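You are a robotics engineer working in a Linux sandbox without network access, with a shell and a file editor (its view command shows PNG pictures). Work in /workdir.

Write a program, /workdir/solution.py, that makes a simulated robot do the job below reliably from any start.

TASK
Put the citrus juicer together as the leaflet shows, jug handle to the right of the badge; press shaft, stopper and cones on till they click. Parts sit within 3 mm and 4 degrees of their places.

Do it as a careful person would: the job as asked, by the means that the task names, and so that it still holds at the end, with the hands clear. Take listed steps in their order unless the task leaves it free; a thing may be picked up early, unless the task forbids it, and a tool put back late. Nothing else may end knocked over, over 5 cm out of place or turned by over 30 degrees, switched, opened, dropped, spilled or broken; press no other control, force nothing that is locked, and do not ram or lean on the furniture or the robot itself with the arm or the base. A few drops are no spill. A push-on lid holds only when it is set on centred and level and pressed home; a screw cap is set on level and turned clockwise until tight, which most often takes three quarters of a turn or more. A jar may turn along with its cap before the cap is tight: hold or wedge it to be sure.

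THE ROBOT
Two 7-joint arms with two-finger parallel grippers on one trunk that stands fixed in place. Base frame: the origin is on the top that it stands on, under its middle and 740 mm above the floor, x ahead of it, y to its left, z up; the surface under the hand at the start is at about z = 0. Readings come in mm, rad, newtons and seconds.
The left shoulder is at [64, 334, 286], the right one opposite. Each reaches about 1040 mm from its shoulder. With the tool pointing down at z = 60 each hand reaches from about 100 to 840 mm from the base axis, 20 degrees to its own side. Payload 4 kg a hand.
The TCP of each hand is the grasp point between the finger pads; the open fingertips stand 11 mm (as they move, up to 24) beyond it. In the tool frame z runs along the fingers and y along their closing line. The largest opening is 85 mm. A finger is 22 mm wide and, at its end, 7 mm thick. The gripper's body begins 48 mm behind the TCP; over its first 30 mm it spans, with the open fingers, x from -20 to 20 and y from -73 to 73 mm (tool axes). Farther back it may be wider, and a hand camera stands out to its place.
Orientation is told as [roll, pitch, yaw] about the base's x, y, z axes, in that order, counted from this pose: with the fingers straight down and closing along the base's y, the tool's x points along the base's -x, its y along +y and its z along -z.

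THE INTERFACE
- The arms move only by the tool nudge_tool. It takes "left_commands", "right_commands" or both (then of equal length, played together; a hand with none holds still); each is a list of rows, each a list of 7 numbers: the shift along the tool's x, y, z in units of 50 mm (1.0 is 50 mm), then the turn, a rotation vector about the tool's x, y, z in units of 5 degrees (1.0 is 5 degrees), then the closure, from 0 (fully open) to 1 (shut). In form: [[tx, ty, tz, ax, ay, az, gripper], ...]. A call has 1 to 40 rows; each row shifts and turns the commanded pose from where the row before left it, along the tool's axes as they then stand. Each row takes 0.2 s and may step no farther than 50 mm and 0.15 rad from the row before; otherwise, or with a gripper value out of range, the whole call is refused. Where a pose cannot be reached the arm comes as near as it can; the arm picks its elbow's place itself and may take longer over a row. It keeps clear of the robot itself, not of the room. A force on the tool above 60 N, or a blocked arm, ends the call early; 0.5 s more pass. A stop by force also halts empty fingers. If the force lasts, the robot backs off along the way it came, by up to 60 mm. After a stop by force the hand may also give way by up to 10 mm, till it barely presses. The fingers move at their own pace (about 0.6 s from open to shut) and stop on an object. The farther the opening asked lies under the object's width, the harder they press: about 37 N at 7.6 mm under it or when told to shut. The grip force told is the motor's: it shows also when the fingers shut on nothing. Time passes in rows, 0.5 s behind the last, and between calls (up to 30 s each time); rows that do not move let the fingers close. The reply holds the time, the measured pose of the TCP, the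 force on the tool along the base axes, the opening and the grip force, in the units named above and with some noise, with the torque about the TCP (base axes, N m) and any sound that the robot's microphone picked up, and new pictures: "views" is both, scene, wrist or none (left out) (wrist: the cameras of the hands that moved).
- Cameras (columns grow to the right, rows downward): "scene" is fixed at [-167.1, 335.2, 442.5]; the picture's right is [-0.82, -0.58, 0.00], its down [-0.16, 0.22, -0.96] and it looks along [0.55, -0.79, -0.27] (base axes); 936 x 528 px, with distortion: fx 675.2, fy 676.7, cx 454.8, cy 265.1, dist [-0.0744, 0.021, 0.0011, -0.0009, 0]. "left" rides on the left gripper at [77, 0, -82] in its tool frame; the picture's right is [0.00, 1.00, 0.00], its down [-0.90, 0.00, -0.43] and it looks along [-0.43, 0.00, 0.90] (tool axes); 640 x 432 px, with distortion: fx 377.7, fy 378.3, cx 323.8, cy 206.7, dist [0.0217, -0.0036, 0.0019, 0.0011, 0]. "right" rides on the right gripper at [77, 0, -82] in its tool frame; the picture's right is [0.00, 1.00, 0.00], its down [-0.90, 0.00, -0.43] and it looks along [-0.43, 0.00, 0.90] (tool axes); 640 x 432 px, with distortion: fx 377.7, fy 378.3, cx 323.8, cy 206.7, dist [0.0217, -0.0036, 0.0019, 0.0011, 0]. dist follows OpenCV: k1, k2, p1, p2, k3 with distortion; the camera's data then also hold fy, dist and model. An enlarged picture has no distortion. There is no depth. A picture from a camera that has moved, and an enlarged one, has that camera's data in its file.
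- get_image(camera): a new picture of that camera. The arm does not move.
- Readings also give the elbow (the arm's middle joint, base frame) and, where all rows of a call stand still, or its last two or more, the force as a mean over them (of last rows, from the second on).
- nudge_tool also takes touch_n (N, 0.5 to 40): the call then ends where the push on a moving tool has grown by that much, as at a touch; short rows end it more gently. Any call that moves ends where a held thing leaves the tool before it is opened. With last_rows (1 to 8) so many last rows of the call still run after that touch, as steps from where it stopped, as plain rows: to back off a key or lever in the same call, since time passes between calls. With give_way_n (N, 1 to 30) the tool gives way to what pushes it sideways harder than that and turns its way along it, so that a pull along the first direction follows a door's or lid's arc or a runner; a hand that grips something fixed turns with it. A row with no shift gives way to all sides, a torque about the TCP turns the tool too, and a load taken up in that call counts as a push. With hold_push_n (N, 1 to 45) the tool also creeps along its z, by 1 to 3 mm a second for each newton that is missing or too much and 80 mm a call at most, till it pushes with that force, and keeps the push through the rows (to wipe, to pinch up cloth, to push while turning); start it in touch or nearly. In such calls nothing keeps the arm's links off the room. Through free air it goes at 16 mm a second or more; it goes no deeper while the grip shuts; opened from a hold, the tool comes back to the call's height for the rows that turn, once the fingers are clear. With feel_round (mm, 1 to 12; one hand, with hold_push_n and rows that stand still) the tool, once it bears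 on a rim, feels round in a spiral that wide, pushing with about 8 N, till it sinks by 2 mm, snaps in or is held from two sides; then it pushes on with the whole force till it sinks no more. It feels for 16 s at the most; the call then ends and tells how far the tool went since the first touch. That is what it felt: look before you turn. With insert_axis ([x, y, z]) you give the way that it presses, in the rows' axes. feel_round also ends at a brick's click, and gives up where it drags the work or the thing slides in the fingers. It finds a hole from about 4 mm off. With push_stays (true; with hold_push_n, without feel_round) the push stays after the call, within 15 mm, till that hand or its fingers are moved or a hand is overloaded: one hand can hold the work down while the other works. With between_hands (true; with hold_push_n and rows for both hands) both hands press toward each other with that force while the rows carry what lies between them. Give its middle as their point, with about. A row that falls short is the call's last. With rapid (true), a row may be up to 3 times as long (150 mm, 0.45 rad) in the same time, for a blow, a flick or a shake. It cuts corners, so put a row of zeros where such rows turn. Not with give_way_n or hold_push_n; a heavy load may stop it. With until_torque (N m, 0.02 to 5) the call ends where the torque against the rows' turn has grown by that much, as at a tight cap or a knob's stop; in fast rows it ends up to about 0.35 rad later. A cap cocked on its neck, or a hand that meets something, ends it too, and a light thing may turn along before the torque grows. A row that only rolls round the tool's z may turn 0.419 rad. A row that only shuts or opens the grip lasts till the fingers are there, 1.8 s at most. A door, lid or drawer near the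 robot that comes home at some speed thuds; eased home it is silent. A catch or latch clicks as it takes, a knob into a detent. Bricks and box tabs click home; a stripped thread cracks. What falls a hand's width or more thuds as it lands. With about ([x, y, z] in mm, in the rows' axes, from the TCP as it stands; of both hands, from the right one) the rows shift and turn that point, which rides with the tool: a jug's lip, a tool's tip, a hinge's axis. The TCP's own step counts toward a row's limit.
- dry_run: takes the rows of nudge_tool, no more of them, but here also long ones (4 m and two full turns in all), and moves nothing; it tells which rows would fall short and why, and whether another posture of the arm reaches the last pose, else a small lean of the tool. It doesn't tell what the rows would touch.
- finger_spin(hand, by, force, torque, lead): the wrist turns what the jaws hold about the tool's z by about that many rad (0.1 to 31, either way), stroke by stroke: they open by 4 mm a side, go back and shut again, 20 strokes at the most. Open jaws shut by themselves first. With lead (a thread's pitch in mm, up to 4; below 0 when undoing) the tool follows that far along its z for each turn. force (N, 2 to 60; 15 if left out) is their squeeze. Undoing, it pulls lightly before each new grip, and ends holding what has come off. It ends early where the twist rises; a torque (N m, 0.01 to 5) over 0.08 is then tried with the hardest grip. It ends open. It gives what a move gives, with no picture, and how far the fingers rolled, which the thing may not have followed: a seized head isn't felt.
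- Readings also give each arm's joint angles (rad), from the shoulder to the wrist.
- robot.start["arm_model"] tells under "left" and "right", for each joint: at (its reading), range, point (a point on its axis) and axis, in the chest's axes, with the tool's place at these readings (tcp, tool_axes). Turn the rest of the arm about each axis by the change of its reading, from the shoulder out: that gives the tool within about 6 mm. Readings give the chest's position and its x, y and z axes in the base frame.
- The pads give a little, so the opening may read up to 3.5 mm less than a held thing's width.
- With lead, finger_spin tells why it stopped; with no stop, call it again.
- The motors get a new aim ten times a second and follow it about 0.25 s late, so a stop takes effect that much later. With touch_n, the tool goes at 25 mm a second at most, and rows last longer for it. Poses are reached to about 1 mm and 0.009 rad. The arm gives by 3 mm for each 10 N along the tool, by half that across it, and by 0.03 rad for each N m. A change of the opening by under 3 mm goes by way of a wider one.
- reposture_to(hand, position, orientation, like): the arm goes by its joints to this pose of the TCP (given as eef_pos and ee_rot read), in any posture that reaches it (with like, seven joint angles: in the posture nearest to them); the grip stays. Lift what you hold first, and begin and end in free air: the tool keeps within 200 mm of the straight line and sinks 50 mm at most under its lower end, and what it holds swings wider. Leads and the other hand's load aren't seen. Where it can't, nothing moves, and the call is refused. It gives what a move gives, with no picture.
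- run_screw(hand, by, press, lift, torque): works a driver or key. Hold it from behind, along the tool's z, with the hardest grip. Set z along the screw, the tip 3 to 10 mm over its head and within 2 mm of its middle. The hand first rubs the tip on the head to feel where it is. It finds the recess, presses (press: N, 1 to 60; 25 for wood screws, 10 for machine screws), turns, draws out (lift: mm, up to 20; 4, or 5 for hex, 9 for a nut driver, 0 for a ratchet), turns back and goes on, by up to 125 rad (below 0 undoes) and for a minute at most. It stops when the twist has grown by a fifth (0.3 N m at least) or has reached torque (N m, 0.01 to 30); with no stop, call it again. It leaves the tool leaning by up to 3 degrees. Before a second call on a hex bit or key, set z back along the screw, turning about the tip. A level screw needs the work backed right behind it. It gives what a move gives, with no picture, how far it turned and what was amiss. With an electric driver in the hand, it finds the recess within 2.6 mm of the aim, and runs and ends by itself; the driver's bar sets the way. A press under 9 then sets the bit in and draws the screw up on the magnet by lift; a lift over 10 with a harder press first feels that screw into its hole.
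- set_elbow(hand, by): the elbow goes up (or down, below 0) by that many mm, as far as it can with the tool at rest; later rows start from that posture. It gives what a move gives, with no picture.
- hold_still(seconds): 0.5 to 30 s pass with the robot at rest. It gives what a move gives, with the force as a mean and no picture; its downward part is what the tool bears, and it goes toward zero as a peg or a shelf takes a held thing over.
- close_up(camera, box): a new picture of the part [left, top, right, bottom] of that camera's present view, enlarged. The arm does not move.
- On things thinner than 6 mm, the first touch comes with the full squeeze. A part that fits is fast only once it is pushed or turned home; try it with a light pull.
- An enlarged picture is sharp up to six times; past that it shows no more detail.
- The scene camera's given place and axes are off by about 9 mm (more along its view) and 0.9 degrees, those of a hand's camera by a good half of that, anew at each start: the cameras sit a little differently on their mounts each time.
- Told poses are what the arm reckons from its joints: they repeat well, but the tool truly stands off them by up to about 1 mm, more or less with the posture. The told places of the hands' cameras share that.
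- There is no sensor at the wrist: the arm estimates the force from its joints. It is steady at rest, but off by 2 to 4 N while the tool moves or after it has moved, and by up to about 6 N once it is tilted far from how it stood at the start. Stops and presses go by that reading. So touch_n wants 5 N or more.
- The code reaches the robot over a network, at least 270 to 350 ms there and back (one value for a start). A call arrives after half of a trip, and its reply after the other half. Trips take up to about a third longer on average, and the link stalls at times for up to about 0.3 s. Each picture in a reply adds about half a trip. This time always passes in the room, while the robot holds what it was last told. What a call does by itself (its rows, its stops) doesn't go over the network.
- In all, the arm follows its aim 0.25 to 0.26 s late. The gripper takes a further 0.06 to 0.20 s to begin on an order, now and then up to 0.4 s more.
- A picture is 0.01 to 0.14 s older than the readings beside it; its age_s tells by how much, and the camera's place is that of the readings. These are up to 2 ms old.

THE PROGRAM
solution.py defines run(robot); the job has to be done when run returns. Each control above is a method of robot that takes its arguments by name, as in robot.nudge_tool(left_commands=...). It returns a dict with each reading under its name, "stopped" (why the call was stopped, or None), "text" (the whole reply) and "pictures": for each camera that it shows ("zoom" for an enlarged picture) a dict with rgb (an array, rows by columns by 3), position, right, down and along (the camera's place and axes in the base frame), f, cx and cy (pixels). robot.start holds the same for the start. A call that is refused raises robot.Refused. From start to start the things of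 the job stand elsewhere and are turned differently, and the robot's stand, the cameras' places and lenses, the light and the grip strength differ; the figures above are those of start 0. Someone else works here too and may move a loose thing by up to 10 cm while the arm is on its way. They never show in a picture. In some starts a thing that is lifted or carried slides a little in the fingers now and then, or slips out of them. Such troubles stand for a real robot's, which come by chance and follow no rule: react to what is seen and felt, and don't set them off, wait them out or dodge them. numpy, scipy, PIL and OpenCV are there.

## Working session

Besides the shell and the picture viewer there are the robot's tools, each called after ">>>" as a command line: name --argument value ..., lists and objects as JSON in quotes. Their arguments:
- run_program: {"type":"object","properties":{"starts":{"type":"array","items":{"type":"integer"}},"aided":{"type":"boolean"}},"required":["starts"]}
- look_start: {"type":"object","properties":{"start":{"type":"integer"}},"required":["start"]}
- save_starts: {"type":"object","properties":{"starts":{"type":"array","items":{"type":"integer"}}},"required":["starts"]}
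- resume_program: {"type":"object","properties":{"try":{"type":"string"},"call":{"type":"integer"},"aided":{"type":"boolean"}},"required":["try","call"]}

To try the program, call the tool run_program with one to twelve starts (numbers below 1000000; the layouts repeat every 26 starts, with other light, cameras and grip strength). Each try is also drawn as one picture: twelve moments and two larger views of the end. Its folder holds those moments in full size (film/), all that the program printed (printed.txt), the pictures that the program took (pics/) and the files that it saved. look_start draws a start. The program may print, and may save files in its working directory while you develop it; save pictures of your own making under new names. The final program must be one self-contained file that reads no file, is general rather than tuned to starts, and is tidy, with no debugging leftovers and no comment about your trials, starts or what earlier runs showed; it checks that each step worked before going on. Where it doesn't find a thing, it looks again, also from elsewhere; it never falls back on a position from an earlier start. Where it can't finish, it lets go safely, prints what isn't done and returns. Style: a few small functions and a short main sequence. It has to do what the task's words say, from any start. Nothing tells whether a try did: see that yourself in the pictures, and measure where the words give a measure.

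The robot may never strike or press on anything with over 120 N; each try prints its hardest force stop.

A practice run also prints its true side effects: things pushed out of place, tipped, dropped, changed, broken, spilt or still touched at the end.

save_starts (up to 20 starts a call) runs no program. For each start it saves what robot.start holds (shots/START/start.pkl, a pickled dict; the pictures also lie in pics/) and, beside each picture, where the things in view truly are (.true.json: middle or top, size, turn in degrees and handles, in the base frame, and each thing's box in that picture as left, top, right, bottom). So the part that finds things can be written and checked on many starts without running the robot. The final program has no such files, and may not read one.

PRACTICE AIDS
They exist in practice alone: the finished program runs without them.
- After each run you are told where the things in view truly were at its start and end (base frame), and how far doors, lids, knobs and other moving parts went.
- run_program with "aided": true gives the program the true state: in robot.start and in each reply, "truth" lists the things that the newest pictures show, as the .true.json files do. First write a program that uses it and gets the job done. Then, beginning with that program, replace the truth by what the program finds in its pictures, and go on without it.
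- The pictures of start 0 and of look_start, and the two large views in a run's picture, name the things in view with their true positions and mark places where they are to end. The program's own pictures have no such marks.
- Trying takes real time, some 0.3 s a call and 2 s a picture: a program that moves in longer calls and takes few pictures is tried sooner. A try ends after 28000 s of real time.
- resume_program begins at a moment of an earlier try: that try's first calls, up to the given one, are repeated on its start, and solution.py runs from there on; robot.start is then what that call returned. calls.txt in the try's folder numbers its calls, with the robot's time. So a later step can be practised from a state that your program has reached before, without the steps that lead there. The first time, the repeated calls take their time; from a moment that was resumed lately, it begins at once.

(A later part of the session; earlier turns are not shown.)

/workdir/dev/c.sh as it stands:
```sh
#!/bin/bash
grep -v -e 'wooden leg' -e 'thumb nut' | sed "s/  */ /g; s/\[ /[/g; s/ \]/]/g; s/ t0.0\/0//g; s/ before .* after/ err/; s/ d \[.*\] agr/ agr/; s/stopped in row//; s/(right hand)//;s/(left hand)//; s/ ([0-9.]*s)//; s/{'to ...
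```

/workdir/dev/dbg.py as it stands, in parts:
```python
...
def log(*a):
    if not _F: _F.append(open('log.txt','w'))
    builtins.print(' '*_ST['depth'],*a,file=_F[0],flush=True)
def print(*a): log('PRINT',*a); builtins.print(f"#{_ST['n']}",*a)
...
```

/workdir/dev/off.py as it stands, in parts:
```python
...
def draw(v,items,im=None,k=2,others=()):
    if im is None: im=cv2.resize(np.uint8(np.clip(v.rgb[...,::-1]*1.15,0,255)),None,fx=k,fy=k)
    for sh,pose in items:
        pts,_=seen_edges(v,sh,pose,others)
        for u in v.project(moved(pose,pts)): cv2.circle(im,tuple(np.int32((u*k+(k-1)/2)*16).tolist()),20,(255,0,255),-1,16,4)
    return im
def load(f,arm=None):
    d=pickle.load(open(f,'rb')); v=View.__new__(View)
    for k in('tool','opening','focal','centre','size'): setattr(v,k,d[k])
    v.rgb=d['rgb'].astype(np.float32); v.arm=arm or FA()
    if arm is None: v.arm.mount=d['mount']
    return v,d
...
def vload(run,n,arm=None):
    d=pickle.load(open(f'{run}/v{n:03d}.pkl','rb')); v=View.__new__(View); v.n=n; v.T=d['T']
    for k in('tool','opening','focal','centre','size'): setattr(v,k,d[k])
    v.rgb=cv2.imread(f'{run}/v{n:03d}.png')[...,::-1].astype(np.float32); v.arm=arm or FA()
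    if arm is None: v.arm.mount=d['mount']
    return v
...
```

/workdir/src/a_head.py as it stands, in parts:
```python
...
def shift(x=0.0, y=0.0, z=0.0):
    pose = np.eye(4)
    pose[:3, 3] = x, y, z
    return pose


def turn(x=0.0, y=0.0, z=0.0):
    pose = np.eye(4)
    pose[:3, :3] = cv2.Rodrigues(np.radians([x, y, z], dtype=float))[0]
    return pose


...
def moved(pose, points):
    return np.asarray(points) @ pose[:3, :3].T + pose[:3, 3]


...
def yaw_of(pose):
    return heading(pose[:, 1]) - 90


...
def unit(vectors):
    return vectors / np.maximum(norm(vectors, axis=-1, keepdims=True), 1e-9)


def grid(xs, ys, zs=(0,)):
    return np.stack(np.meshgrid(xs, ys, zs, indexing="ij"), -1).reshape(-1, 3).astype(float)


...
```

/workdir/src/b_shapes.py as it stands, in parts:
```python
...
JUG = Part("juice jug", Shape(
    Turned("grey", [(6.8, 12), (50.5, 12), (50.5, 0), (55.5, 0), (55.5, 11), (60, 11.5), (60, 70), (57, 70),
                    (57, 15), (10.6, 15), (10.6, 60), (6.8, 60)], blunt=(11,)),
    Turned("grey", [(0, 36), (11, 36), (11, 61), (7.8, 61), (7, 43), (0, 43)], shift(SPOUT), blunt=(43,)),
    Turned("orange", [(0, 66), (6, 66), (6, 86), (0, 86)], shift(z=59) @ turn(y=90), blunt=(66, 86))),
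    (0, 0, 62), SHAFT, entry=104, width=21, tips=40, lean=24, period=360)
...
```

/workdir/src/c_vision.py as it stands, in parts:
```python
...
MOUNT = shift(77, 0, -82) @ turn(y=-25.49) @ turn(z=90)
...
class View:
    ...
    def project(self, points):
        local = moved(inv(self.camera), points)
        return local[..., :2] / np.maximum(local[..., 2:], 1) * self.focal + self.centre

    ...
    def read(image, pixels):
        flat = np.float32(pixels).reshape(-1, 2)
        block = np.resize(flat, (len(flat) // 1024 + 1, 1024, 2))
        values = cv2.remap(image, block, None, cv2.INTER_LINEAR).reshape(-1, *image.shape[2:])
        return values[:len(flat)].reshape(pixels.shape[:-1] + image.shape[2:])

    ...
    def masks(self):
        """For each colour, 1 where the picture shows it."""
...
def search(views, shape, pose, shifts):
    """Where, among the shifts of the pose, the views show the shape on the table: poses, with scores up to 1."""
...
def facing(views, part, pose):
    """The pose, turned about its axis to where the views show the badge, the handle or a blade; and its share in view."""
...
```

```bash
cd /workdir; grep -n -E "facing|find_badge|fit v.* juicer base|inspect|plan|PRINT|TRUTH|heard" runs/097_start238/log.txt | W=190 dev/c.sh | sed -n 14,110p
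```

```text
40: fit v29 juicer base [337.8 -175.4 1.9] agr 0.77 err [0.8 1.8 1.9] y-87.0 t0.4/0
41: fit v31 juicer base [338.4 -175.4 0.8] agr 0.78 err [1.2 1.8 0.8] y-87.0 t0.4/0
42: fit v33 juicer base [337.5 -175.7 1.9] agr 0.81 err [0.4 1.5 1.9] y-87.0 t0.4/0
43: fit v35 juicer base [337.6 -175.6 0.8] agr 0.77 err [0.7 1.5 0.8] y-87.0 t0.3/0
45: facing 7.5 0.00 T ([337.0, -177.0, 35.0], 87.0, 0, [0.0, 70.0])
54: facing 3.6 5.00 T ([460.0, -58.0, 8.0], -179.0, 0, [0.0, 16.0])
56: facing -139.5 0.00 T ([262.0, -430.0, 35.0], -109.0, 0, [0.0, 70.0])
60: facing -1.5 0.00 T ([337.0, -177.0, 35.0], 87.0, 0, [0.0, 70.0])
62: > find_badge
64: facing 87.7 0.26 T ([337.0, -177.0, 35.0], 87.0, 0, [0.0, 70.0])
66: facing 87.2 0.77 T ([337.0, -177.0, 35.0], 87.0, 0, [0.0, 70.0])
67: fit v42 juicer base [338.1 -175.9 0.] agr 0.80 err [1.1 1.1 0.] y0.2
68: fit v42 juicer base [338.1 -175.9 0.] agr 0.81 err [1.1 1.1 0.] y-0.3
70: fit v45 juicer base [337.8 -175.5 0.] agr 0.74 err [0.8 1.5 0.] y-0.3
72: plan right tilt 0 r 657 stopover None
75: fit v47 juicer base [338.4 -175.8 0.] agr 0.81 err [1.4 1.2 0.] y-0.3
76: fit v48 juicer base [338.1 -175.6 0.] agr 0.77 err [1.1 1.4 0.] y-0.3
94: fit v60 juicer base [338.1 -175.7 0.] agr 0.81 err [1.1 1.3 0.] y-0.3
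107: inspect drive shaft 0.00030073342171021977
112: fit v73 juicer base [338.4 -175.9 0.] agr 0.73 err [1.4 1.1 0.] y-0.3
125: #86 r [338.5, -175.6, 195.2] [0. -0.2 161.9] F [0.9, -0.5, 0.3] w 0.0 20.1 ['heard: snap']
129: plan right tilt 12 r 227 stopover None
132: fit v90 juicer base [337.9 -175.7 0.] agr 0.75 err [0.9 1.3 0.] y-0.3
171: facing -31.3 1.00 T ([343.0, -180.0, 97.0], -34.0, 0, [62.0, 132.0])
174: inspect juice jug -120.6242295706125
179: inspect juice jug None
182: plan right tilt 0 r 399 stopover None
185: fit v121 juicer base [337.7 -176.1 0.] agr 0.34 err [0.7 0.9 0.] y-0.3
209: fit v138 juicer base [337.8 -176. 0.] agr 0.44 err [0.8 1. 0.] y-0.3
217: PRINT ['heard: thud'] spout stopper
218: #143 r [325.0, -252.1, 151.9] [-0.3 -0.3 -112.6] F [0.5, -0.3, -0.5] w 34.4 0.2 ['heard: thud']
223: inspect spout stopper None
254: plan right tilt 102 r 264 stopover [336.7 -436.6]
308: plan left tilt 48 r 815 stopover [335.1 -485.8]
318: fit v177 juicer base [333. -179.8 5.8] agr 0.73 err [-4. -2.7 5.8] y-87.0 t0.3/0
319: fit v179 juicer base [335.7 -182.5 6.3] agr 0.74 err [-1.4 -5.3 6.3] y-87.0 t0.4/0
320: fit v181 juicer base [341.3 -180.7 5.6] agr 0.77 err [4.1 -3.6 5.6] y-87.0 t0.3/0
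321: fit v183 juicer base [342. -178.1 5.3] agr 0.74 err [4.9 -1. 5.3] y-87.0 t0.3/0
322: fit v185 juicer base [342.4 -174.6 6.3] agr 0.72 err [5.3 2.4 6.3] y-87.0 t0.2/0
323: fit v187 juicer base [337.7 -172.9 6.6] agr 0.69 err [0.6 4.2 6.6] y-87.0 t0.3/0
324: fit v189 juicer base [335.1 -173.9 6.] agr 0.73 err [-2. 3.2 6.] y-87.0 t0.2/0
326: fit v177 juicer base [337.2 -177.5 -0.3] agr 0.73 err [0.2 -0.3 -0.3] y-87.0 t0.3/0
327: fit v179 juicer base [338.1 -177.8 0.1] agr 0.73 err [1. -0.6 0.1] y-87.0 t0.4/0
328: fit v181 juicer base [338.2 -177.2 -0.5] agr 0.76 err [1.1 -0.1 -0.5] y-87.0 t0.3/0
329: fit v183 juicer base [337.9 -177.3 -0.8] agr 0.74 err [0.8 -0.2 -0.8] y-87.0 t0.2/0
330: fit v185 juicer base [338. -176.8 0.2] agr 0.72 err [0.9 0.1 0.2] y-87.0 t0.2/0
331: fit v187 juicer base [338. -177.5 0.5] agr 0.69 err [0.9 -0.3 0.5] y-87.0 t0.3/0
332: fit v189 juicer base [338.1 -177.6 -0.1] agr 0.73 err [1. -0.5 -0.1] y-87.0 t0.3/0
400: plan right tilt 0 r 316 stopover None
405: fit v227 juicer base [338. -176.5 0.] agr 0.39 err [1. 0.5 0.] y-0.3
425: fit v240 juicer base [338. -176.6 0.] agr 0.38 err [1. 0.4 0.] y-0.3
433: PRINT ['heard: thud'] spout stopper
434: #245 r [348.4, -252.1, 151.9] [0. 0. -91.5] F [1.1, 0.6, 0.7] w 34.8 0.1 ['heard: thud']
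439: inspect spout stopper None
470: plan right tilt 108 r 303 stopover [360.1 -495.4]
544: plan right tilt 48 r 339 stopover [365.1 -485.6]
600: plan right tilt 0 r 343 stopover None
603: fit v320 juicer base [337.4 -175.7 0.] agr 0.35 err [0.4 1.3 0.] y-0.3
624: fit v334 juicer base [337.6 -175.7 0.] agr 0.41 err [0.6 1.3 0.] y-0.3
632: PRINT ['heard: thud'] spout stopper
633: #339 r [312.0, -248.8, 152.3] [-0.2 -0.1 -126.4] F [0.6, 0.0, 1.0] w 34.4 0.0 ['heard: thud']
638: inspect spout stopper None
669: plan right tilt 138 r 220 stopover [315.4 -511.7]
693: PRINT Setback: the spout stopper does not stay in its place
700: facing 93.2 0.31 T ([337.0, -177.0, 35.0], 87.0, 0, [0.0, 70.0])
702: > find_badge
704: facing 84.2 0.75 T ([337.0, -177.0, 35.0], 87.0, 0, [0.0, 70.0])
705: fit v373 juicer base [339.2 -175.7 0.] agr 0.45 err [2.2 1.3 0.] y-2.8
706: fit v373 juicer base [338.8 -176.1 0.] agr 0.38 err [1.8 0.9 0.] y-0.4
708: fit v376 juicer base [338.6 -174.7 0.] agr 0.35 err [1.6 2.3 0.] y-0.4
740: plan right tilt 60 r 313 stopover [453.5 -245.]
756: TRUTH moved juice jug [345.0, -177.0, 97.0] -3.0 -> [364.0, -163.0, 125.0] 7.0 84
757: TRUTH moved drive shaft [337.0, -177.0, 114.0] -25.0 -> [306.0, -26.0, 14.0] 27.0 93
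758: PRINT ['heard: pop, thud'] spout stopper
759: #393 t901 rep r [459.1, -229.1, 48.1] [0.6 60.1 72.6] F [0.2, 1.2, 1.5] w 21.5 24.7 ['heard: pop, thud']
761: TRUTH moved drive shaft [306.0, -26.0, 14.0] 27.0 -> [265.0, -57.0, 10.0] -158.0 95
764: TRUTH moved juice jug [364.0, -163.0, 125.0] 6.0 -> [372.0, -164.0, 127.0] 10.0 90
765: TRUTH moved drive shaft [265.0, -57.0, 10.0] -158.0 -> [236.0, -128.0, 10.0] 93.0 95
768: TRUTH moved juice jug [372.0, -164.0, 127.0] 10.0 -> [422.0, -20.0, 44.0] -124.0 10
769: TRUTH moved pulp wiper [460.0, -58.0, 8.0] -179.0 -> [452.0, -67.0, 8.0] 172.0 0
803: plan right tilt 0 r 404 stopover None
808: fit v407 juicer base [337.8 -176.1 0.] agr 0.12 err [0.8 0.9 0.] y-0.4
809: PRINT Setback: the juicer base is not where it was
831: > find_badge
833: facing 85.3 0.79 T ([337.0, -177.0, 35.0], 87.0, 0, [0.0, 70.0])
834: fit v429 juicer base [338.7 -176.6 0.] agr 0.16 err [1.7 0.4 0.] y-1.7
836: facing 85.0 0.74 T ([337.0, -177.0, 35.0], 87.0, 0, [0.0, 70.0])
837: fit v432 juicer base [338.7 -176.7 0.] agr 0.16 err [1.7 0.3 0.] y-2.0
838: facing 85.2 0.73 T ([337.0, -177.0, 35.0], 87.0, 0, [0.0, 70.0])
839: fit v434 juicer base [338.7 -176.6 0.] agr 0.16 err [1.7 0.4 0.] y-1.8
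841: facing 94.8 0.41 T ([337.0, -177.0, 35.0], 87.0, 0, [0.0, 70.0])
842: fit v437 juicer base [337.8 -175. 0.] agr 0.18 err [0.8 2. 0.] y7.8
844: facing 84.6 0.78 T ([337.0, -177.0, 35.0], 87.0, 0, [0.0, 70.0])
845: fit v440 juicer base [338.4 -176.9 0.] agr 0.17 err [1.4 0.1 0.] y-2.4
847: facing 85.5 0.28 T ([337.0, -177.0, 35.0], 87.0, 0, [0.0, 70.0])
848: fit v443 juicer base [337.7 -177.3 0.] agr 0.19 err [0.7 -0.3 0.] y-1.5
850: facing 85.4 0.75 T ([337.0, -177.0, 35.0], 87.0, 0, [0.0, 70.0])
```

```bash
cd /workdir; sed -n '50,60p;127,222p' runs/097_start238/log.txt | W=200 dev/c.sh; echo ......; sed -n '738,762p' runs/097_start238/log.txt | W=260 dev/c.sh
```

```text
 take_stock v20 True cone [4.5 3.5 -1.] [(0.76, 0, 355, -629), (0.46, 0, 357, -619)]
 take_stock v20 True cover [1. 1.5 -0.5] [(0.74, 0, 459, -389)]
 take_stock v20 True cone [-4. 0. -0.2] [(0.74, 0, 339, 203), (0.57, 0, 337, 203)]
 take_stock v20 True shaft [7. 1.5 0.] [(0.69, 0, 462, 189), (0.29, 0, 465, 185)]
 facing 3.6 5.00 T ([460.0, -58.0, 8.0], -179.0, 0, [0.0, 16.0])
 take_stock v20 True wiper [0.5 3. 0.] y2.6 [(0.65, 0, 460, -55)]
 facing -139.5 0.00 T ([262.0, -430.0, 35.0], -109.0, 0, [0.0, 70.0])
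 take_stock v20 True jug [10.7 6. 0.] y109.0 [(0.54, 0, 267, -424)]
 > hunt juicer base
 #36 t100 rep r [282.5, -142.5, 355.3] [-0.1 -0.2 -31.2] F [1.4, -0.5, 0.1] w 85.1 0.0 
 facing -1.5 0.00 T ([337.0, -177.0, 35.0], 87.0, 0, [0.0, 70.0])
 #88 r [338.2, -175.9, 204.7] [0. -0.2 161.9] F [0.4, 0.1, 0.3] w 84.7 0.0 
 > add_part juice jug
 plan right tilt 12 r 227 stopover None
 > sight_seat juice jug right
 #89 t196 rep r [339.7, -173.9, 249.7] [0. -12. -117.8] F [-0.2, -0.1, 0.3] w 84.7 0.1 
 fit v90 juicer base [337.9 -175.7 0.] agr 0.75 err [0.9 1.3 0.] y-0.3
 fit v91 drive shaft [337.7 -176.1 62.] agr 0.78 err [0.7 0.9 0.]
 > pick juice jug right
 #92 t201 rep r [299.8, -439.1, 222.6] [-0.2 -11.9 155.4] F [1.2, 1.0, 0.0] w 84.7 0.0 
 fit v93 juice jug [265.7 -424. 0.] agr 0.53 err [9.4 6. 0.] y109.0
 fit v93 juice jug [265.8 -424.1 0.] agr 0.54 err [9.3 7.1 0.] y120.8
 #94 r [299.7, -439.0, 222.4] [-0.2 -11.9 155.5] F [1.0, 0.9, 0.4] w 33.3 0.2 
 #95 r [277.5, -426.4, 110.1] [0.1 -12.1 167.2] F [0.4, 0.4, 1.2] w 33.3 0.1 T10} 
 fit v96 juice jug [265.6 -423.8 0.] agr 0.60 err [9.1 7.4 0.] y120.8
 #97 r [268.2, -424.7, 66.1] [0. -12.1 167.2] F [0.2, -0.1, 1.1] w 33.3 0.1 T8} 
 #98 r [268.1, -424.6, 66.0] [0.1 -12.1 167.2] F [0.1, -0.5, 1.5] w 20.7 24.6 
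 fit v99 juice jug [266. -424. 0.] agr 0.57 err [9.5 7.1 0.] y120.8
 fit v99 juice jug [266. -424. 0.8] agr 0.70 err [9.6 7.2 0.7] y120.8 t0.1/0
 SLIDE juice jug [-7.6 9.1 1.6] 0 -121
 sight_load v99 true slide [-7.6 9.1 1.6] tilt 0 yaw -120.8
 #100 r [268.3, -424.4, 105.9] [0.1 -12. 167.2] F [0.6, 0.7, -0.6] w 20.7 24.6 
 > insert right
 #101 t222 rep r [268.1, -424.4, 240.0] [0.1 -12.1 167.2] F [1.7, 0.7, -0.1] w 20.7 24.8 
 #102 t225 rep r [338.5, -174.4, 250.2] [-0.1 -12. -117.9] F [0.7, 0.5, -0.2] w 20.7 24.3 
 > check_hold right
 fit v103 juice jug [337.3 -176.3 184.4] agr 0.60 err [-4.3 10.4 0.4] y120.7 t0.2/0
 SLIDE juice jug [-6.9 8.7 1.7] 0 -121
 sight_load v103 true slide [-6.9 8.7 1.7] tilt 0 yaw -120.7
 #104 r [338.8, -174.5, 236.5] [-0.1 -12.1 -117.9] F [0.5, 1.0, 0.3] w 20.7 25.1 T7} 
 #105 r [338.9, -174.4, 236.8] [0. -12.1 -117.9] F [0.2, 0.4, 0.2] w 20.7 24.7 
 #106 r [339.2, -174.4, 226.4] [0. -12.1 -117.9] F [-0.1, 0.7, -1.2] w 20.7 24.8 T7} 
 #107 r [339.0, -174.2, 194.7] [0. -12.1 -117.9] F [0.9, 0.5, -0.9] w 20.7 25.2 T7} 
 #108 r [338.9, -174.7, 162.3] [-0.1 -12.1 -117.9] F [0.6, 1.5, -0.3] w 20.7 24.2 T7} 
 #109 r [339.1, -174.0, 130.3] [-0.1 -12.1 -117.9] F [0.0, 0.5, -0.6] w 20.7 24.7 T7} 
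 > check_hold right
 fit v110 juice jug [337.6 -176.2 64.9] agr 0.54 err [-3.8 10.7 0.9] y120.6 t0.5/0
 SLIDE juice jug [-7.5 8.4 1.9] 0 -121
 sight_load v110 true slide [-7.5 8.4 1.9] tilt 0 yaw -120.6
 #111 r [339.2, -173.9, 128.2] [0. -12.1 -118.] F [0.7, 0.3, 1.9] w 20.7 25.1 T7} [' 6 : TOUCH']
 > release right
 #112 r [338.8, -174.1, 128.0] [0. -12.1 -118.] F [0.7, 0.5, 1.3] w 33.3 0.0 
 #113 r [342.3, -165.5, 172.4] [0. -12.1 -117.9] F [-0.1, 1.3, 0.4] w 33.3 0.1 
 #114 r [342.8, -166.2, 172.3] [0. -12.1 -118.] F [0.3, 0.4, 1.0] w 85.1 0.1 
 #115 t268 rep r [327.4, -187.3, 274.2] [0. 0. -131.] F [1.5, -0.6, 0.7] w 85.1 0.0 
 facing -31.3 1.00 T ([343.0, -180.0, 97.0], -34.0, 0, [62.0, 132.0])
 fit v117 juice jug [337.4 -176.3 62.] agr 0.55 err [-0.9 0.5 0.] y0.1
 fit v117 juice jug [337.8 -176.4 63.7] agr 0.71 err [-0.5 0.5 1.7] y0.1 t0.2/0
 inspect juice jug -120.6242295706125
 > press_home
 > true_up juice jug
 fit v119 juice jug [337.6 -176.4 62.] agr 0.40 err [-3.6 9. 0.] y105.2
 fit v119 juice jug [337.8 -176.3 63.3] agr 0.44 err [-3.3 9.2 1.3] y105.2 t0.2/0
 inspect juice jug None
 > press_home
 > add_part spout stopper
 plan right tilt 0 r 399 stopover None
 > sight_seat spout stopper right
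 #120 t275 rep r [334.0, -252.9, 174.7] [-0.2 0. -106.] F [1.6, 0.3, 0.7] w 85.1 0.0 
 fit v121 juicer base [337.7 -176.1 0.] agr 0.34 err [0.7 0.9 0.] y-0.3
 fit v122 juice jug [338. -176.8 62.] agr 0.10 err [-4. 8.8 0.] y113.9
 fit v122 juice jug [338.1 -176.7 62.] agr 0.10 err [-3.9 8.9 0.] y113.9
 > pick spout stopper right
 #123 t279 rep r [333.8, -252.9, 210.0] [0. 0.1 -105.6] F [0.5, -1.1, 1.2] w 85.1 0.0 
 #124 t282 rep r [303.3, -12.6, 209.6] [-0.2 -0.1 -117.5] F [1.0, -0.2, 1.1] w 85.1 0.0 
 #125 t283 rep r [302.9, -13.1, 176.2] [-0.3 -0.1 -117.5] F [0.8, 0.0, 1.2] w 85.1 0.0 
 fit v126 spout stopper [303.4 -14.6 0.] agr 0.83 err [0.4 1.4 0.]
 #127 r [303.0, -13.5, 175.6] [-0.2 -0.1 -117.5] F [0.6, 0.0, 1.0] w 34.4 0.0 
 #128 r [303.1, -15.0, 60.6] [-0.3 -0.1 -117.5] F [0.8, -0.8, 1.4] w 34.4 0.1 T10} 
 fit v129 spout stopper [303.1 -14.6 0.] agr 0.82 err [0.1 1.4 0.]
 #130 r [303.1, -14.4, 33.2] [-0.3 -0.1 -117.5] F [1.9, 0.4, 0.4] w 34.4 0.0 T8} 
 #131 r [303.2, -14.3, 33.2] [-0.3 -0.1 -117.5] F [1.9, 0.2, 0.2] w 21.5 24.5 
 fit v132 spout stopper [303. -14.6 0.] agr 0.80 err [0. 1.4 0.] t0.0/1
 fit v132 spout stopper [302.7 -14.8 -0.5] agr 0.80 err [-0.2 1.1 -0.5] t0.7/1
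 sight_load v132 true slide [-1.3 0.6 -0.] tilt 1 yaw 0.0
 #133 r [302.8, -14.9, 73.5] [-0.3 0. -117.5] F [0.1, 0.3, 0.5] w 21.5 25.1 
 > insert right
 #134 t302 rep r [302.8, -14.7, 209.8] [-0.3 -0.1 -117.5] F [1.5, -1.3, 1.0] w 21.5 25.3 
 #135 t305 rep r [324.1, -252.6, 210.1] [-0.3 -0.3 -112.6] F [0.6, -1.1, 0.4] w 21.5 24.5 
 #136 t306 rep r [324.6, -252.2, 173.6] [-0.4 -0.3 -112.6] F [1.3, -0.2, 1.1] w 21.5 24.4 
 > check_hold right
 fit v137 spout stopper [324.1 -252.8 140.2] agr 0.80 err [0.3 0.2 -0.8] t1.0/1
 sight_load v137 true slide [-0.6 -0.2 -0.6] tilt 1 yaw 0.0
 fit v138 juicer base [337.8 -176. 0.] agr 0.44 err [0.8 1. 0.] y-0.3
 #139 r [324.3, -252.4, 160.9] [-0.3 -0.3 -112.6] F [0.7, -0.3, 1.1] w 21.5 24.7 T7} 
 #140 r [324.4, -252.3, 161.1] [-0.3 -0.3 -112.6] F [1.2, -0.3, 1.1] w 21.5 24.9 
 #141 r [325.0, -252.0, 152.0] [-0.3 -0.3 -112.6] F [1.0, -0.4, 0.1] w 21.5 25.2 T7} 
 > check_hold right
 fit v142 spout stopper [324.5 -252.6 118.5] agr 0.79 err [0.7 0.4 -0.5] t0.9/1
 sight_load v142 true slide [-0.9 -0.5 -0.2] tilt 1 yaw 0.0
 > release right
 PRINT ['heard: thud'] spout stopper
 #143 r [325.0, -252.1, 151.9] [-0.3 -0.3 -112.6] F [0.5, -0.3, -0.5] w 34.4 0.2 ['heard: thud']
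 #144 r [324.9, -252.0, 179.6] [-0.3 -0.2 -112.6] F [0.1, 0.0, 1.2] w 34.4 0.1 
 #145 r [324.9, -252.0, 179.2] [-0.3 -0.3 -112.6] F [-0.1, 0.0, 1.1] w 85.1 0.0 
 #146 t323 rep r [329.2, -267.5, 273.9] [0.2 0.2 -104.4] F [0.4, 0.5, 0.8] w 85.1 0.0 
 fit v148 spout stopper [334.3 -253.7 116.3] agr 0.01 err [13.3 71.3 116.3] t0.0/90
......
 fit v381 spout stopper [293. -518.9 5.] agr 0.31 err [-2. -2.3 0.1] t56.4/90
 fit v381 spout stopper [297.4 -505.5 6.6] agr 0.23 err [-2.2 0.6 0.4] t63.8/90
 plan right tilt 60 r 313 stopover [453.5 -245.]
 > pick spout stopper right
 #382 t874 rep r [226.8, -547.6, 151.9] [-0.1 -30. 22.3] F [1.0, -0.9, 1.2] w 85.1 0.0 
 fit v383 spout stopper [314.1 -512.2 11.] agr 0.79 err [-0.1 -1.4 -0.] t90.2/90
 #384 r [226.9, -547.6, 151.8] [-0.1 -30. 22.3] F [0.9, -1.1, 1.6] w 34.0 0.0 
 #385 r [279.3, -526.0, 52.0] [-0.1 -30. 22.3] F [2.4, -0.2, 2.4] w 34.0 0.0 T10} 
 fit v386 spout stopper [314.8 -512.1 10.9] agr 0.85 err [0.7 -1.3 -0.] t89.5/90
 #387 r [293.3, -521.5, 28.4] [0. -29.5 22.8] F [1.3, -1.7, 0.3] w 34.0 0.1 T8} 
 #388 r [293.1, -521.1, 28.3] [0. -29.6 22.8] F [1.4, -1.2, 0.4] w 21.5 24.5 
 fit v389 spout stopper [315.1 -512.1 10.9] agr 0.79 err [0.9 -1.2 -0.] t89.4/90
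 fit v389 spout stopper [314.8 -512.2 11.1] agr 0.80 err [0.6 -1.4 0.2] t89.5/90
 sight_load v389 true slide [0.3 1.5 -0.2] tilt 90 yaw 0.0
 #390 r [293.5, -520.8, 69.0] [0. -29.5 22.9] F [1.2, -1.5, 0.8] w 21.5 25.4 
 > set_down right
 #391 t891 rep r [293.3, -521.8, 119.9] [-0.2 -29.5 22.7] F [1.4, -1.6, 2.0] w 21.5 25.0 
 #392 t900 rep r [458.9, -228.3, 120.2] [0.8 60. 72.9] F [1.1, 0.9, 3.3] w 21.5 24.3 
 TRUTH moved juice jug [345.0, -177.0, 97.0] -3.0 -> [364.0, -163.0, 125.0] 7.0 84
 TRUTH moved drive shaft [337.0, -177.0, 114.0] -25.0 -> [306.0, -26.0, 14.0] 27.0 93
 PRINT ['heard: pop, thud'] spout stopper
 #393 t901 rep r [459.1, -229.1, 48.1] [0.6 60.1 72.6] F [0.2, 1.2, 1.5] w 21.5 24.7 ['heard: pop, thud']
 > check_hold right
 TRUTH moved drive shaft [306.0, -26.0, 14.0] 27.0 -> [265.0, -57.0, 10.0] -158.0 95
 fit v394 spout stopper [453.8 -245.3 24.2] agr 0.79 err [0.8 -0.3 -0.8] t0.1/0
```

```bash
cd /workdir; cat dev/off.py; echo ----; ls runs | awk -F_ '{print $1}' | uniq -c | awk '$1>=6' | tr '\n' ' '; echo; ls runs/*/log.txt | awk -F'[/_]' '{print $2}' | uniq -c | awk '$1>=6' | tr '\n' ' '; du -sh runs; df -h . | tail -1; nproc
```

```text
import glob,pickle,time,sys,os
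for _f in sorted(glob.glob('/workdir/src/[a-y]_*.py')): exec(compile(open(_f).read(),_f,'exec'))
np.set_printoptions(suppress=True,precision=2,linewidth=200)
class FA:
    def __init__(s): s.mount=MOUNT
def mkview(p,L,h,arm=None):
    a=arm or FA(); T=np.eye(4); T[:3,:3]=Rotation.from_euler('xyz',L[h+'_ee_rot']).as_matrix(); T=shift(*L[h+'_eef_pos'])@T@DOWN
    a.pose=T;a.opening=L[h+'_width']; return View(p,a)
def survey(f):
    out,T=pickle.load(open(f,'rb')); A={'left':FA(),'right':FA()}
    return [mkview(p,L,h,A[h]) for h,p,L in out],T
def draw(v,items,im=None,k=2,others=()):
    if im is None: im=cv2.resize(np.uint8(np.clip(v.rgb[...,::-1]*1.15,0,255)),None,fx=k,fy=k)
    for sh,pose in items:
        pts,_=seen_edges(v,sh,pose,others)
        for u in v.project(moved(pose,pts)): cv2.circle(im,tuple(np.int32((u*k+(k-1)/2)*16).tolist()),20,(255,0,255),-1,16,4)
    return im
def load(f,arm=None):
    d=pickle.load(open(f,'rb')); v=View.__new__(View)
    for k in('tool','opening','focal','centre','size'): setattr(v,k,d[k])
    v.rgb=d['rgb'].astype(np.float32); v.arm=arm or FA()
    if arm is None: v.arm.mount=d['mount']
    return v,d
_m=np.load('/workdir/dev/m1.npy'); MT1=MOUNT@shift(*_m[:3])@turn(*np.degrees(_m[3:]/200))
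def old(f):
    p=pickle.load(open(f,'rb')); a=FA(); a.mount=MT1
    return mkview(p,p['last'],'right',a),p
def vload(run,n,arm=None):
    d=pickle.load(open(f'{run}/v{n:03d}.pkl','rb')); v=View.__new__(View); v.n=n; v.T=d['T']
    for k in('tool','opening','focal','centre','size'): setattr(v,k,d[k])
    v.rgb=cv2.imread(f'{run}/v{n:03d}.png')[...,::-1].astype(np.float32); v.arm=arm or FA()
    if arm is None: v.arm.mount=d['mount']
    return v
def fits(run):
    f=open(f'{run}/fits.pkl','rb'); out=[]
    while True:
        try: out.append(pickle.load(f))
        except EOFError: return out
PARTS={p.name:p for p in [BASE]+STEPS}
----
      8 047       9 048       8 054      12 065      12 066      12 070      12 075      12 077      10 096 
      8 047       9 048       8 054      12 065      12 066 8.1G	runs
/dev/vda        252G  9.6G   72G  12% /
2
```

```bash
cd /workdir; cat > dev/seatstat.py <<'E'
import re,glob,collections,numpy as np
S=collections.defaultdict(list); P=collections.defaultdict(list); N=collections.Counter()
for f in sorted(glob.glob('runs/*/log.txt')):
    if int(f[5:8])<50: continue
    L=open(f).read().split('\n')
    for i,l in enumerate(L):
        m=re.search(r'> sight_seat (.*) (left|right)',l)
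        if m:
            fits=[]
            for k in L[i+1:i+20]:
                if '> ' in k[:8] or 'PRINT' in k: break
                if k.strip().startswith('fit'): fits.append(float(re.search(r'agr (-?[\d.]+)',k)[1]))
            if len(fits)>1: S[m[1]].append((fits[-1],fits[0],f[5:-8]))
        if '> true_up' in l:
            for k in L[i+1:i+12]:
                if k.strip().startswith('inspect'):
                    N[l.strip(),k.split()[-1]=='None']+=1
                    if k.split()[-1]=='None': print(f,i,L[L.index(k,i)-1][-110:])
                    break
        m=re.search(r'facing \S+ (\S+) T .*\[0.0, (70|16).0\]',l)
        if m and ('True jug' in L[i+1] or 'True wiper' in L[i+1]) and '|' not in L[i+1]: P[m[2]].append((float(m[1]),f[5:-8]))
for k,v in S.items(): v.sort(); print(k,len(v),'median',v[len(v)//2][0],v[:6])
print(N)
for k,v in P.items(): v.sort(); print(k,len(v),v[:12])
E
python3 dev/seatstat.py
```

```text
drive shaft 53 median 0.77 [(0.56, 0.7, '066_start122'), (0.63, 0.66, '066_start127'), (0.64, 0.8, '066_start135'), (0.65, 0.79, '065_start121'), (0.69, 0.74, '052_start6'), (0.7, 0.78, '050_start26')]
small reamer cone 37 median 0.78 [(0.63, 0.68, '065_start111'), (0.69, 0.69, '066_start126'), (0.69, 0.74, '066_start122'), (0.7, 0.64, '065_start113'), (0.72, 0.53, '065_start119'), (0.73, 0.66, '050_start26')]
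large reamer cone 42 median 0.78 [(0.72, 0.72, '054_start72'), (0.73, 0.72, '054_start72'), (0.73, 0.75, '065_start119'), (0.74, 0.66, '065_start118'), (0.74, 0.71, '050_start26'), (0.74, 0.73, '065_start116')]
juice jug 44 median 0.77 [(0.67, 0.78, '065_start121'), (0.68, 0.76, '052_start6'), (0.7, 0.79, '066_start126'), (0.71, 0.72, '065_start118'), (0.71, 0.77, '065_start111'), (0.72, 0.77, '054_start75')]
spout stopper 47 median 0.62 [(0.08, 0.35, '097_start238'), (0.1, 0.34, '097_start238'), (0.1, 0.39, '097_start238'), (0.48, 0.6, '054_start71'), (0.5, 0.58, '051_start9'), (0.5, 0.6, '054_start63')]
fine juice sieve 27 median 0.8 [(0.67, 0.71, '065_start116'), (0.71, 0.61, '066_start127'), (0.72, 0.62, '066_start127'), (0.74, 0.71, '066_start135'), (0.77, 0.7, '066_start129'), (0.77, 0.74, '065_start112')]
pulp strainer 31 median 0.86 [(0.67, 0.7, '066_start125'), (0.73, 0.76, '065_start118'), (0.79, 0.74, '066_start122'), (0.82, 0.77, '066_start125'), (0.83, 0.67, '066_start135'), (0.83, 0.68, '066_start127')]
pulp wiper 26 median 0.79 [(0.75, 0.57, '065_start118'), (0.76, 0.74, '066_start134'), (0.77, 0.68, '065_start111'), (0.78, 0.72, '066_start123'), (0.78, 0.75, '065_start114'), (0.78, 0.76, '066_start122')]
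dust cover 25 median 0.92 [(0.74, 0.65, '065_start118'), (0.81, 0.64, '066_start125'), (0.85, 0.69, '065_start114'), (0.87, 0.71, '066_start124'), (0.88, 0.78, '066_start135'), (0.89, 0.8, '066_start127')]
Counter({('> true_up juice jug', False): 60, ('> true_up pulp wiper', False): 24})
70 51 [(0.0, '097_start238'), (1.0, '051_start28'), (1.0, '052_start6'), (1.0, '052_start9'), (1.0, '054_start58'), (1.0, '054_start75'), (1.0, '065_start115'), (1.0, '065_start118'), (1.0, '066_start126'), (1.86, '066_start130'), (2.39, '065_start120'), (2.7, '054_start56')]
16 45 [(0.92, '065_start112'), (0.96, '065_start113'), (0.99, '066_start135'), (2.68, '050_start26'), (2.8, '066_start127'), (2.93, '054_start75'), (2.97, '066_start129'), (3.04, '066_start124'), (3.3, '065_start114'), (3.5, '052_start28'), (3.52, '050_start28'), (3.58, '065_start116')]
```

```bash
cd /workdir; cat > dev/t14.py <<'E'
exec(open('/workdir/dev/off.py').read())
run='/workdir/runs/097_start238'
P=shift(262,-430)@turn(z=-109)@shift(-5.7)
ims=[]
for n in list(range(2,21,2))+[37,39,41,93,96]:
    v=vload(run,n); r=facing([v],JUG,shift(*P[:2,3]))
    pix=v.project(moved(P,JUG.shape.colours[-1][1]))
    print(n,round(yaw_of(r[0])),r[1],{k:round(float(v.read(m,pix).mean()),2) for k,m in v.masks.items() if v.read(m,pix).mean()>0},v.read(v.free,pix).mean())
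    if n>10:
        im=draw(v,[(JUG.shape,P)],k=1); ims.append(cv2.resize(im,(480,324)))
ims+=[ims[0]*0]*(-len(ims)%4)
cv2.imwrite('/workdir/dev/v.png',np.vstack([np.hstack(ims[i:i+4]) for i in range(0,len(ims),4)]))
E
python3 dev/t14.py
```

```text
2 -182 0.0 {} 0.0
4 -182 0.0 {} 0.0
6 -182 0.0 {} 0.0
8 -182 0.0 {} 0.0
10 -182 0.0 {np.str_('grey'): 0.57, 'mixed': 0.57} 0.5686035
12 -182 0.0 {} 0.0
14 -176 0.0 {} 0.0
16 -136 0.0 {} 0.0
18 -164 0.0 {} 0.0
20 -182 0.0 {} 0.0
37 -109 0.8095215 {np.str_('wood'): 0.1, np.str_('grey'): 0.07, np.str_('orange'): 0.82, 'mixed': 0.9} 1.0
39 -182 0.0 {} 0.0
41 -182 0.0 {np.str_('wood'): 0.3, np.str_('grey'): 0.41, 'mixed': 0.41} 0.7078125
93 -103 1.0 {np.str_('wood'): 0.01, np.str_('orange'): 0.99, 'mixed': 0.99} 1.0
96 -106 1.0 {np.str_('wood'): 0.03, np.str_('grey'): 0.0, np.str_('orange'): 0.97, 'mixed': 0.97} 1.0
```

View /workdir/dev/v.png

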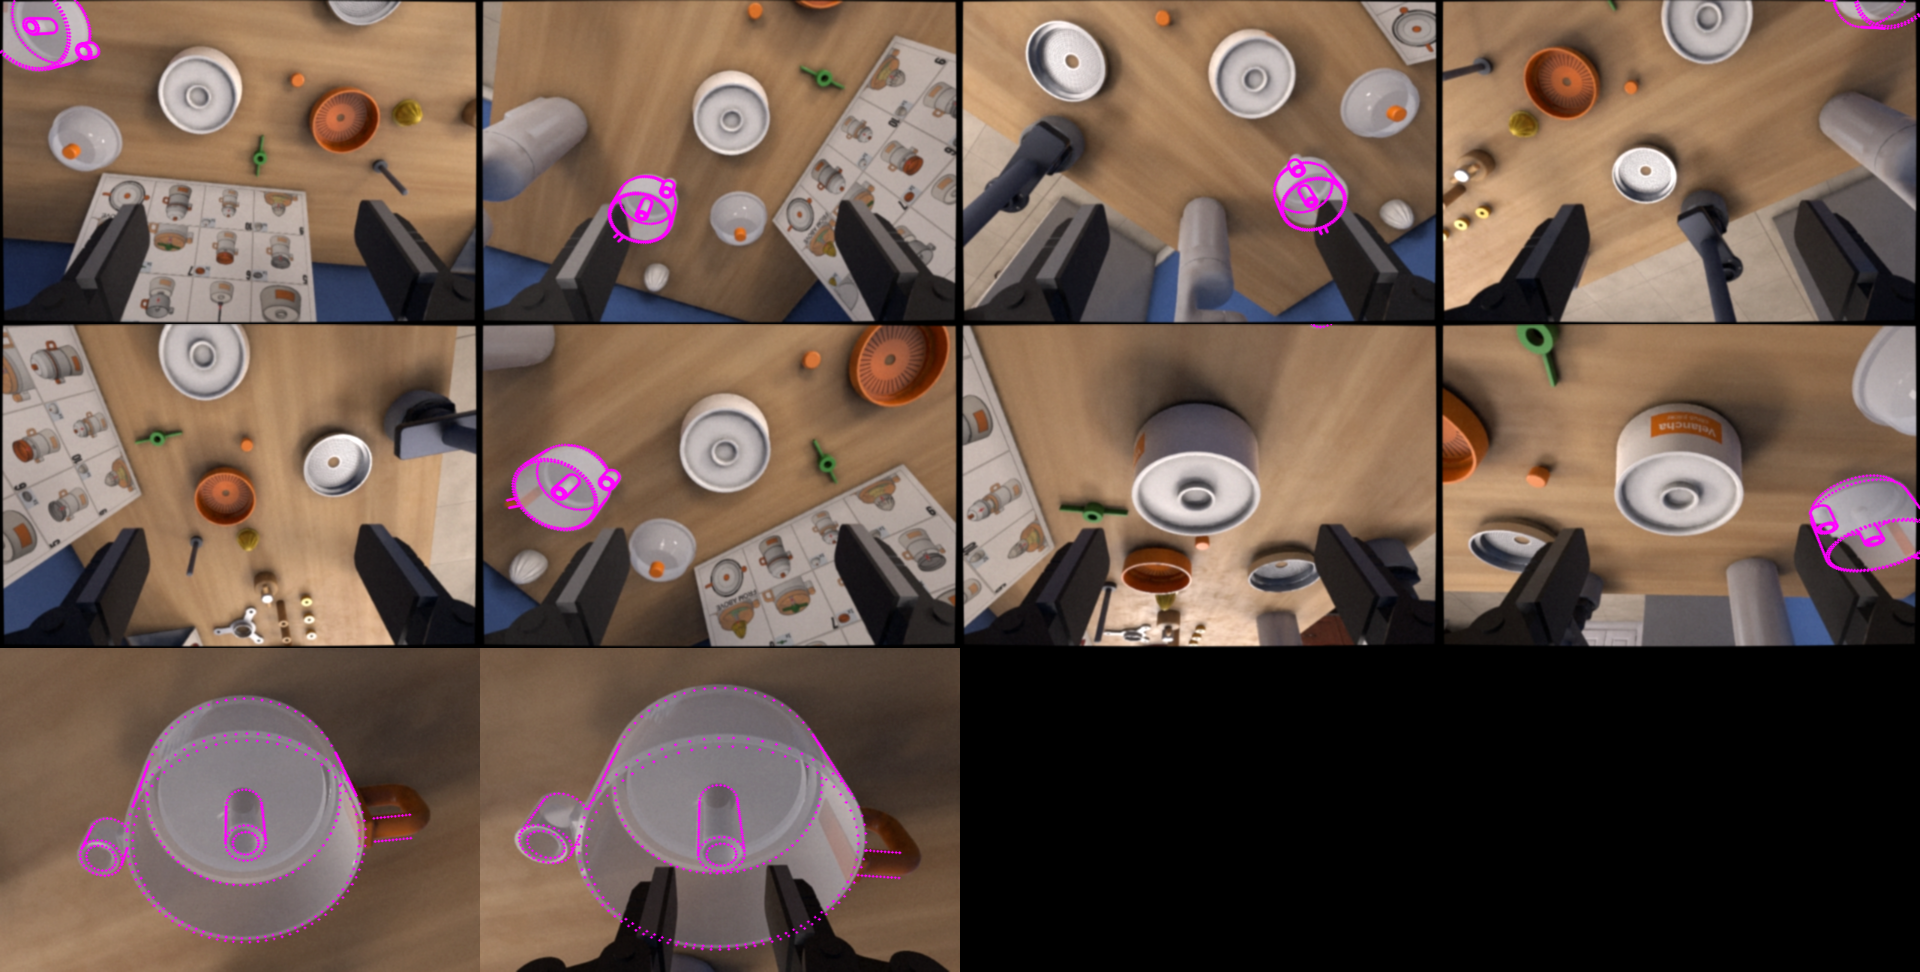

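```bash
cd /workdir; cat > dev/t15.py <<'E'
exec(open('/workdir/dev/off.py').read())
# rectify views of the handle onto the jug's xz plane
out=[]
for run in sorted(glob.glob('/workdir/runs/06[56]_*'))+['/workdir/runs/097_start238']:
    for f in sorted(glob.glob(run+'/v*.pkl')):
        d=pickle.load(open(f,'rb')); t=d['T'].get('juice jug')
        if not t or d['wide'] or t['tilt']>1 or np.allclose(d['mount'],MOUNT): continue
        P=shift(*t['centre'])@turn(z=t['yaw'])@shift(-5.7,0,-35)
        cam=d['tool']@d['mount']; e=moved(inv(P),cam[:3,3])-(85,0,40)
        loc=moved(inv(cam)@P,[(100,0,10),(100,0,65),(60,0,10)]); pix=loc[:,:2]/loc[:,2:]*d['focal']+d['centre']
        if ((pix>0)&(pix<d['size'])).all(): out.append((abs(unit(e)[1]),run,int(f[-7:-4]),P))
out.sort(key=lambda o:-o[0]); ims=[]; used=set()
for s,run,n,P in out:
    if run in used or len(ims)==8: continue
    used.add(run); v=vload(run,n); xs=np.arange(50,110,.15); zs=np.arange(75,0,-.15)
    im=np.uint8(v.read(v.rgb,v.project(moved(P,grid(xs,[0],zs)))).reshape(len(xs),len(zs),3).swapaxes(0,1)[...,::-1]).copy()
    for x in range(60,110,10): cv2.line(im,(int((x-50)/.15),0),(int((x-50)/.15),499),(255,255,255)); cv2.putText(im,str(x),(int((x-50)/.15),12),0,.4,(0,255,255))
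    for z in range(10,75,10): cv2.line(im,(0,int((75-z)/.15)),(399,int((75-z)/.15)),(255,255,255)); cv2.putText(im,str(z),(0,int((75-z)/.15)),0,.4,(0,255,255))
    ims.append(im); print(round(s,2),run,n)
cv2.imwrite('/workdir/dev/v.png',np.vstack([np.hstack(ims[i:i+4]) for i in (0,4)]))
E
python3 dev/t15.py
```

```text
0.94 /workdir/runs/066_start125 254
0.86 /workdir/runs/066_start123 251
0.78 /workdir/runs/065_start112 182
0.76 /workdir/runs/066_start135 243
0.76 /workdir/runs/065_start119 256
0.76 /workdir/runs/065_start118 334
0.76 /workdir/runs/065_start114 256
0.75 /workdir/runs/066_start127 259
```

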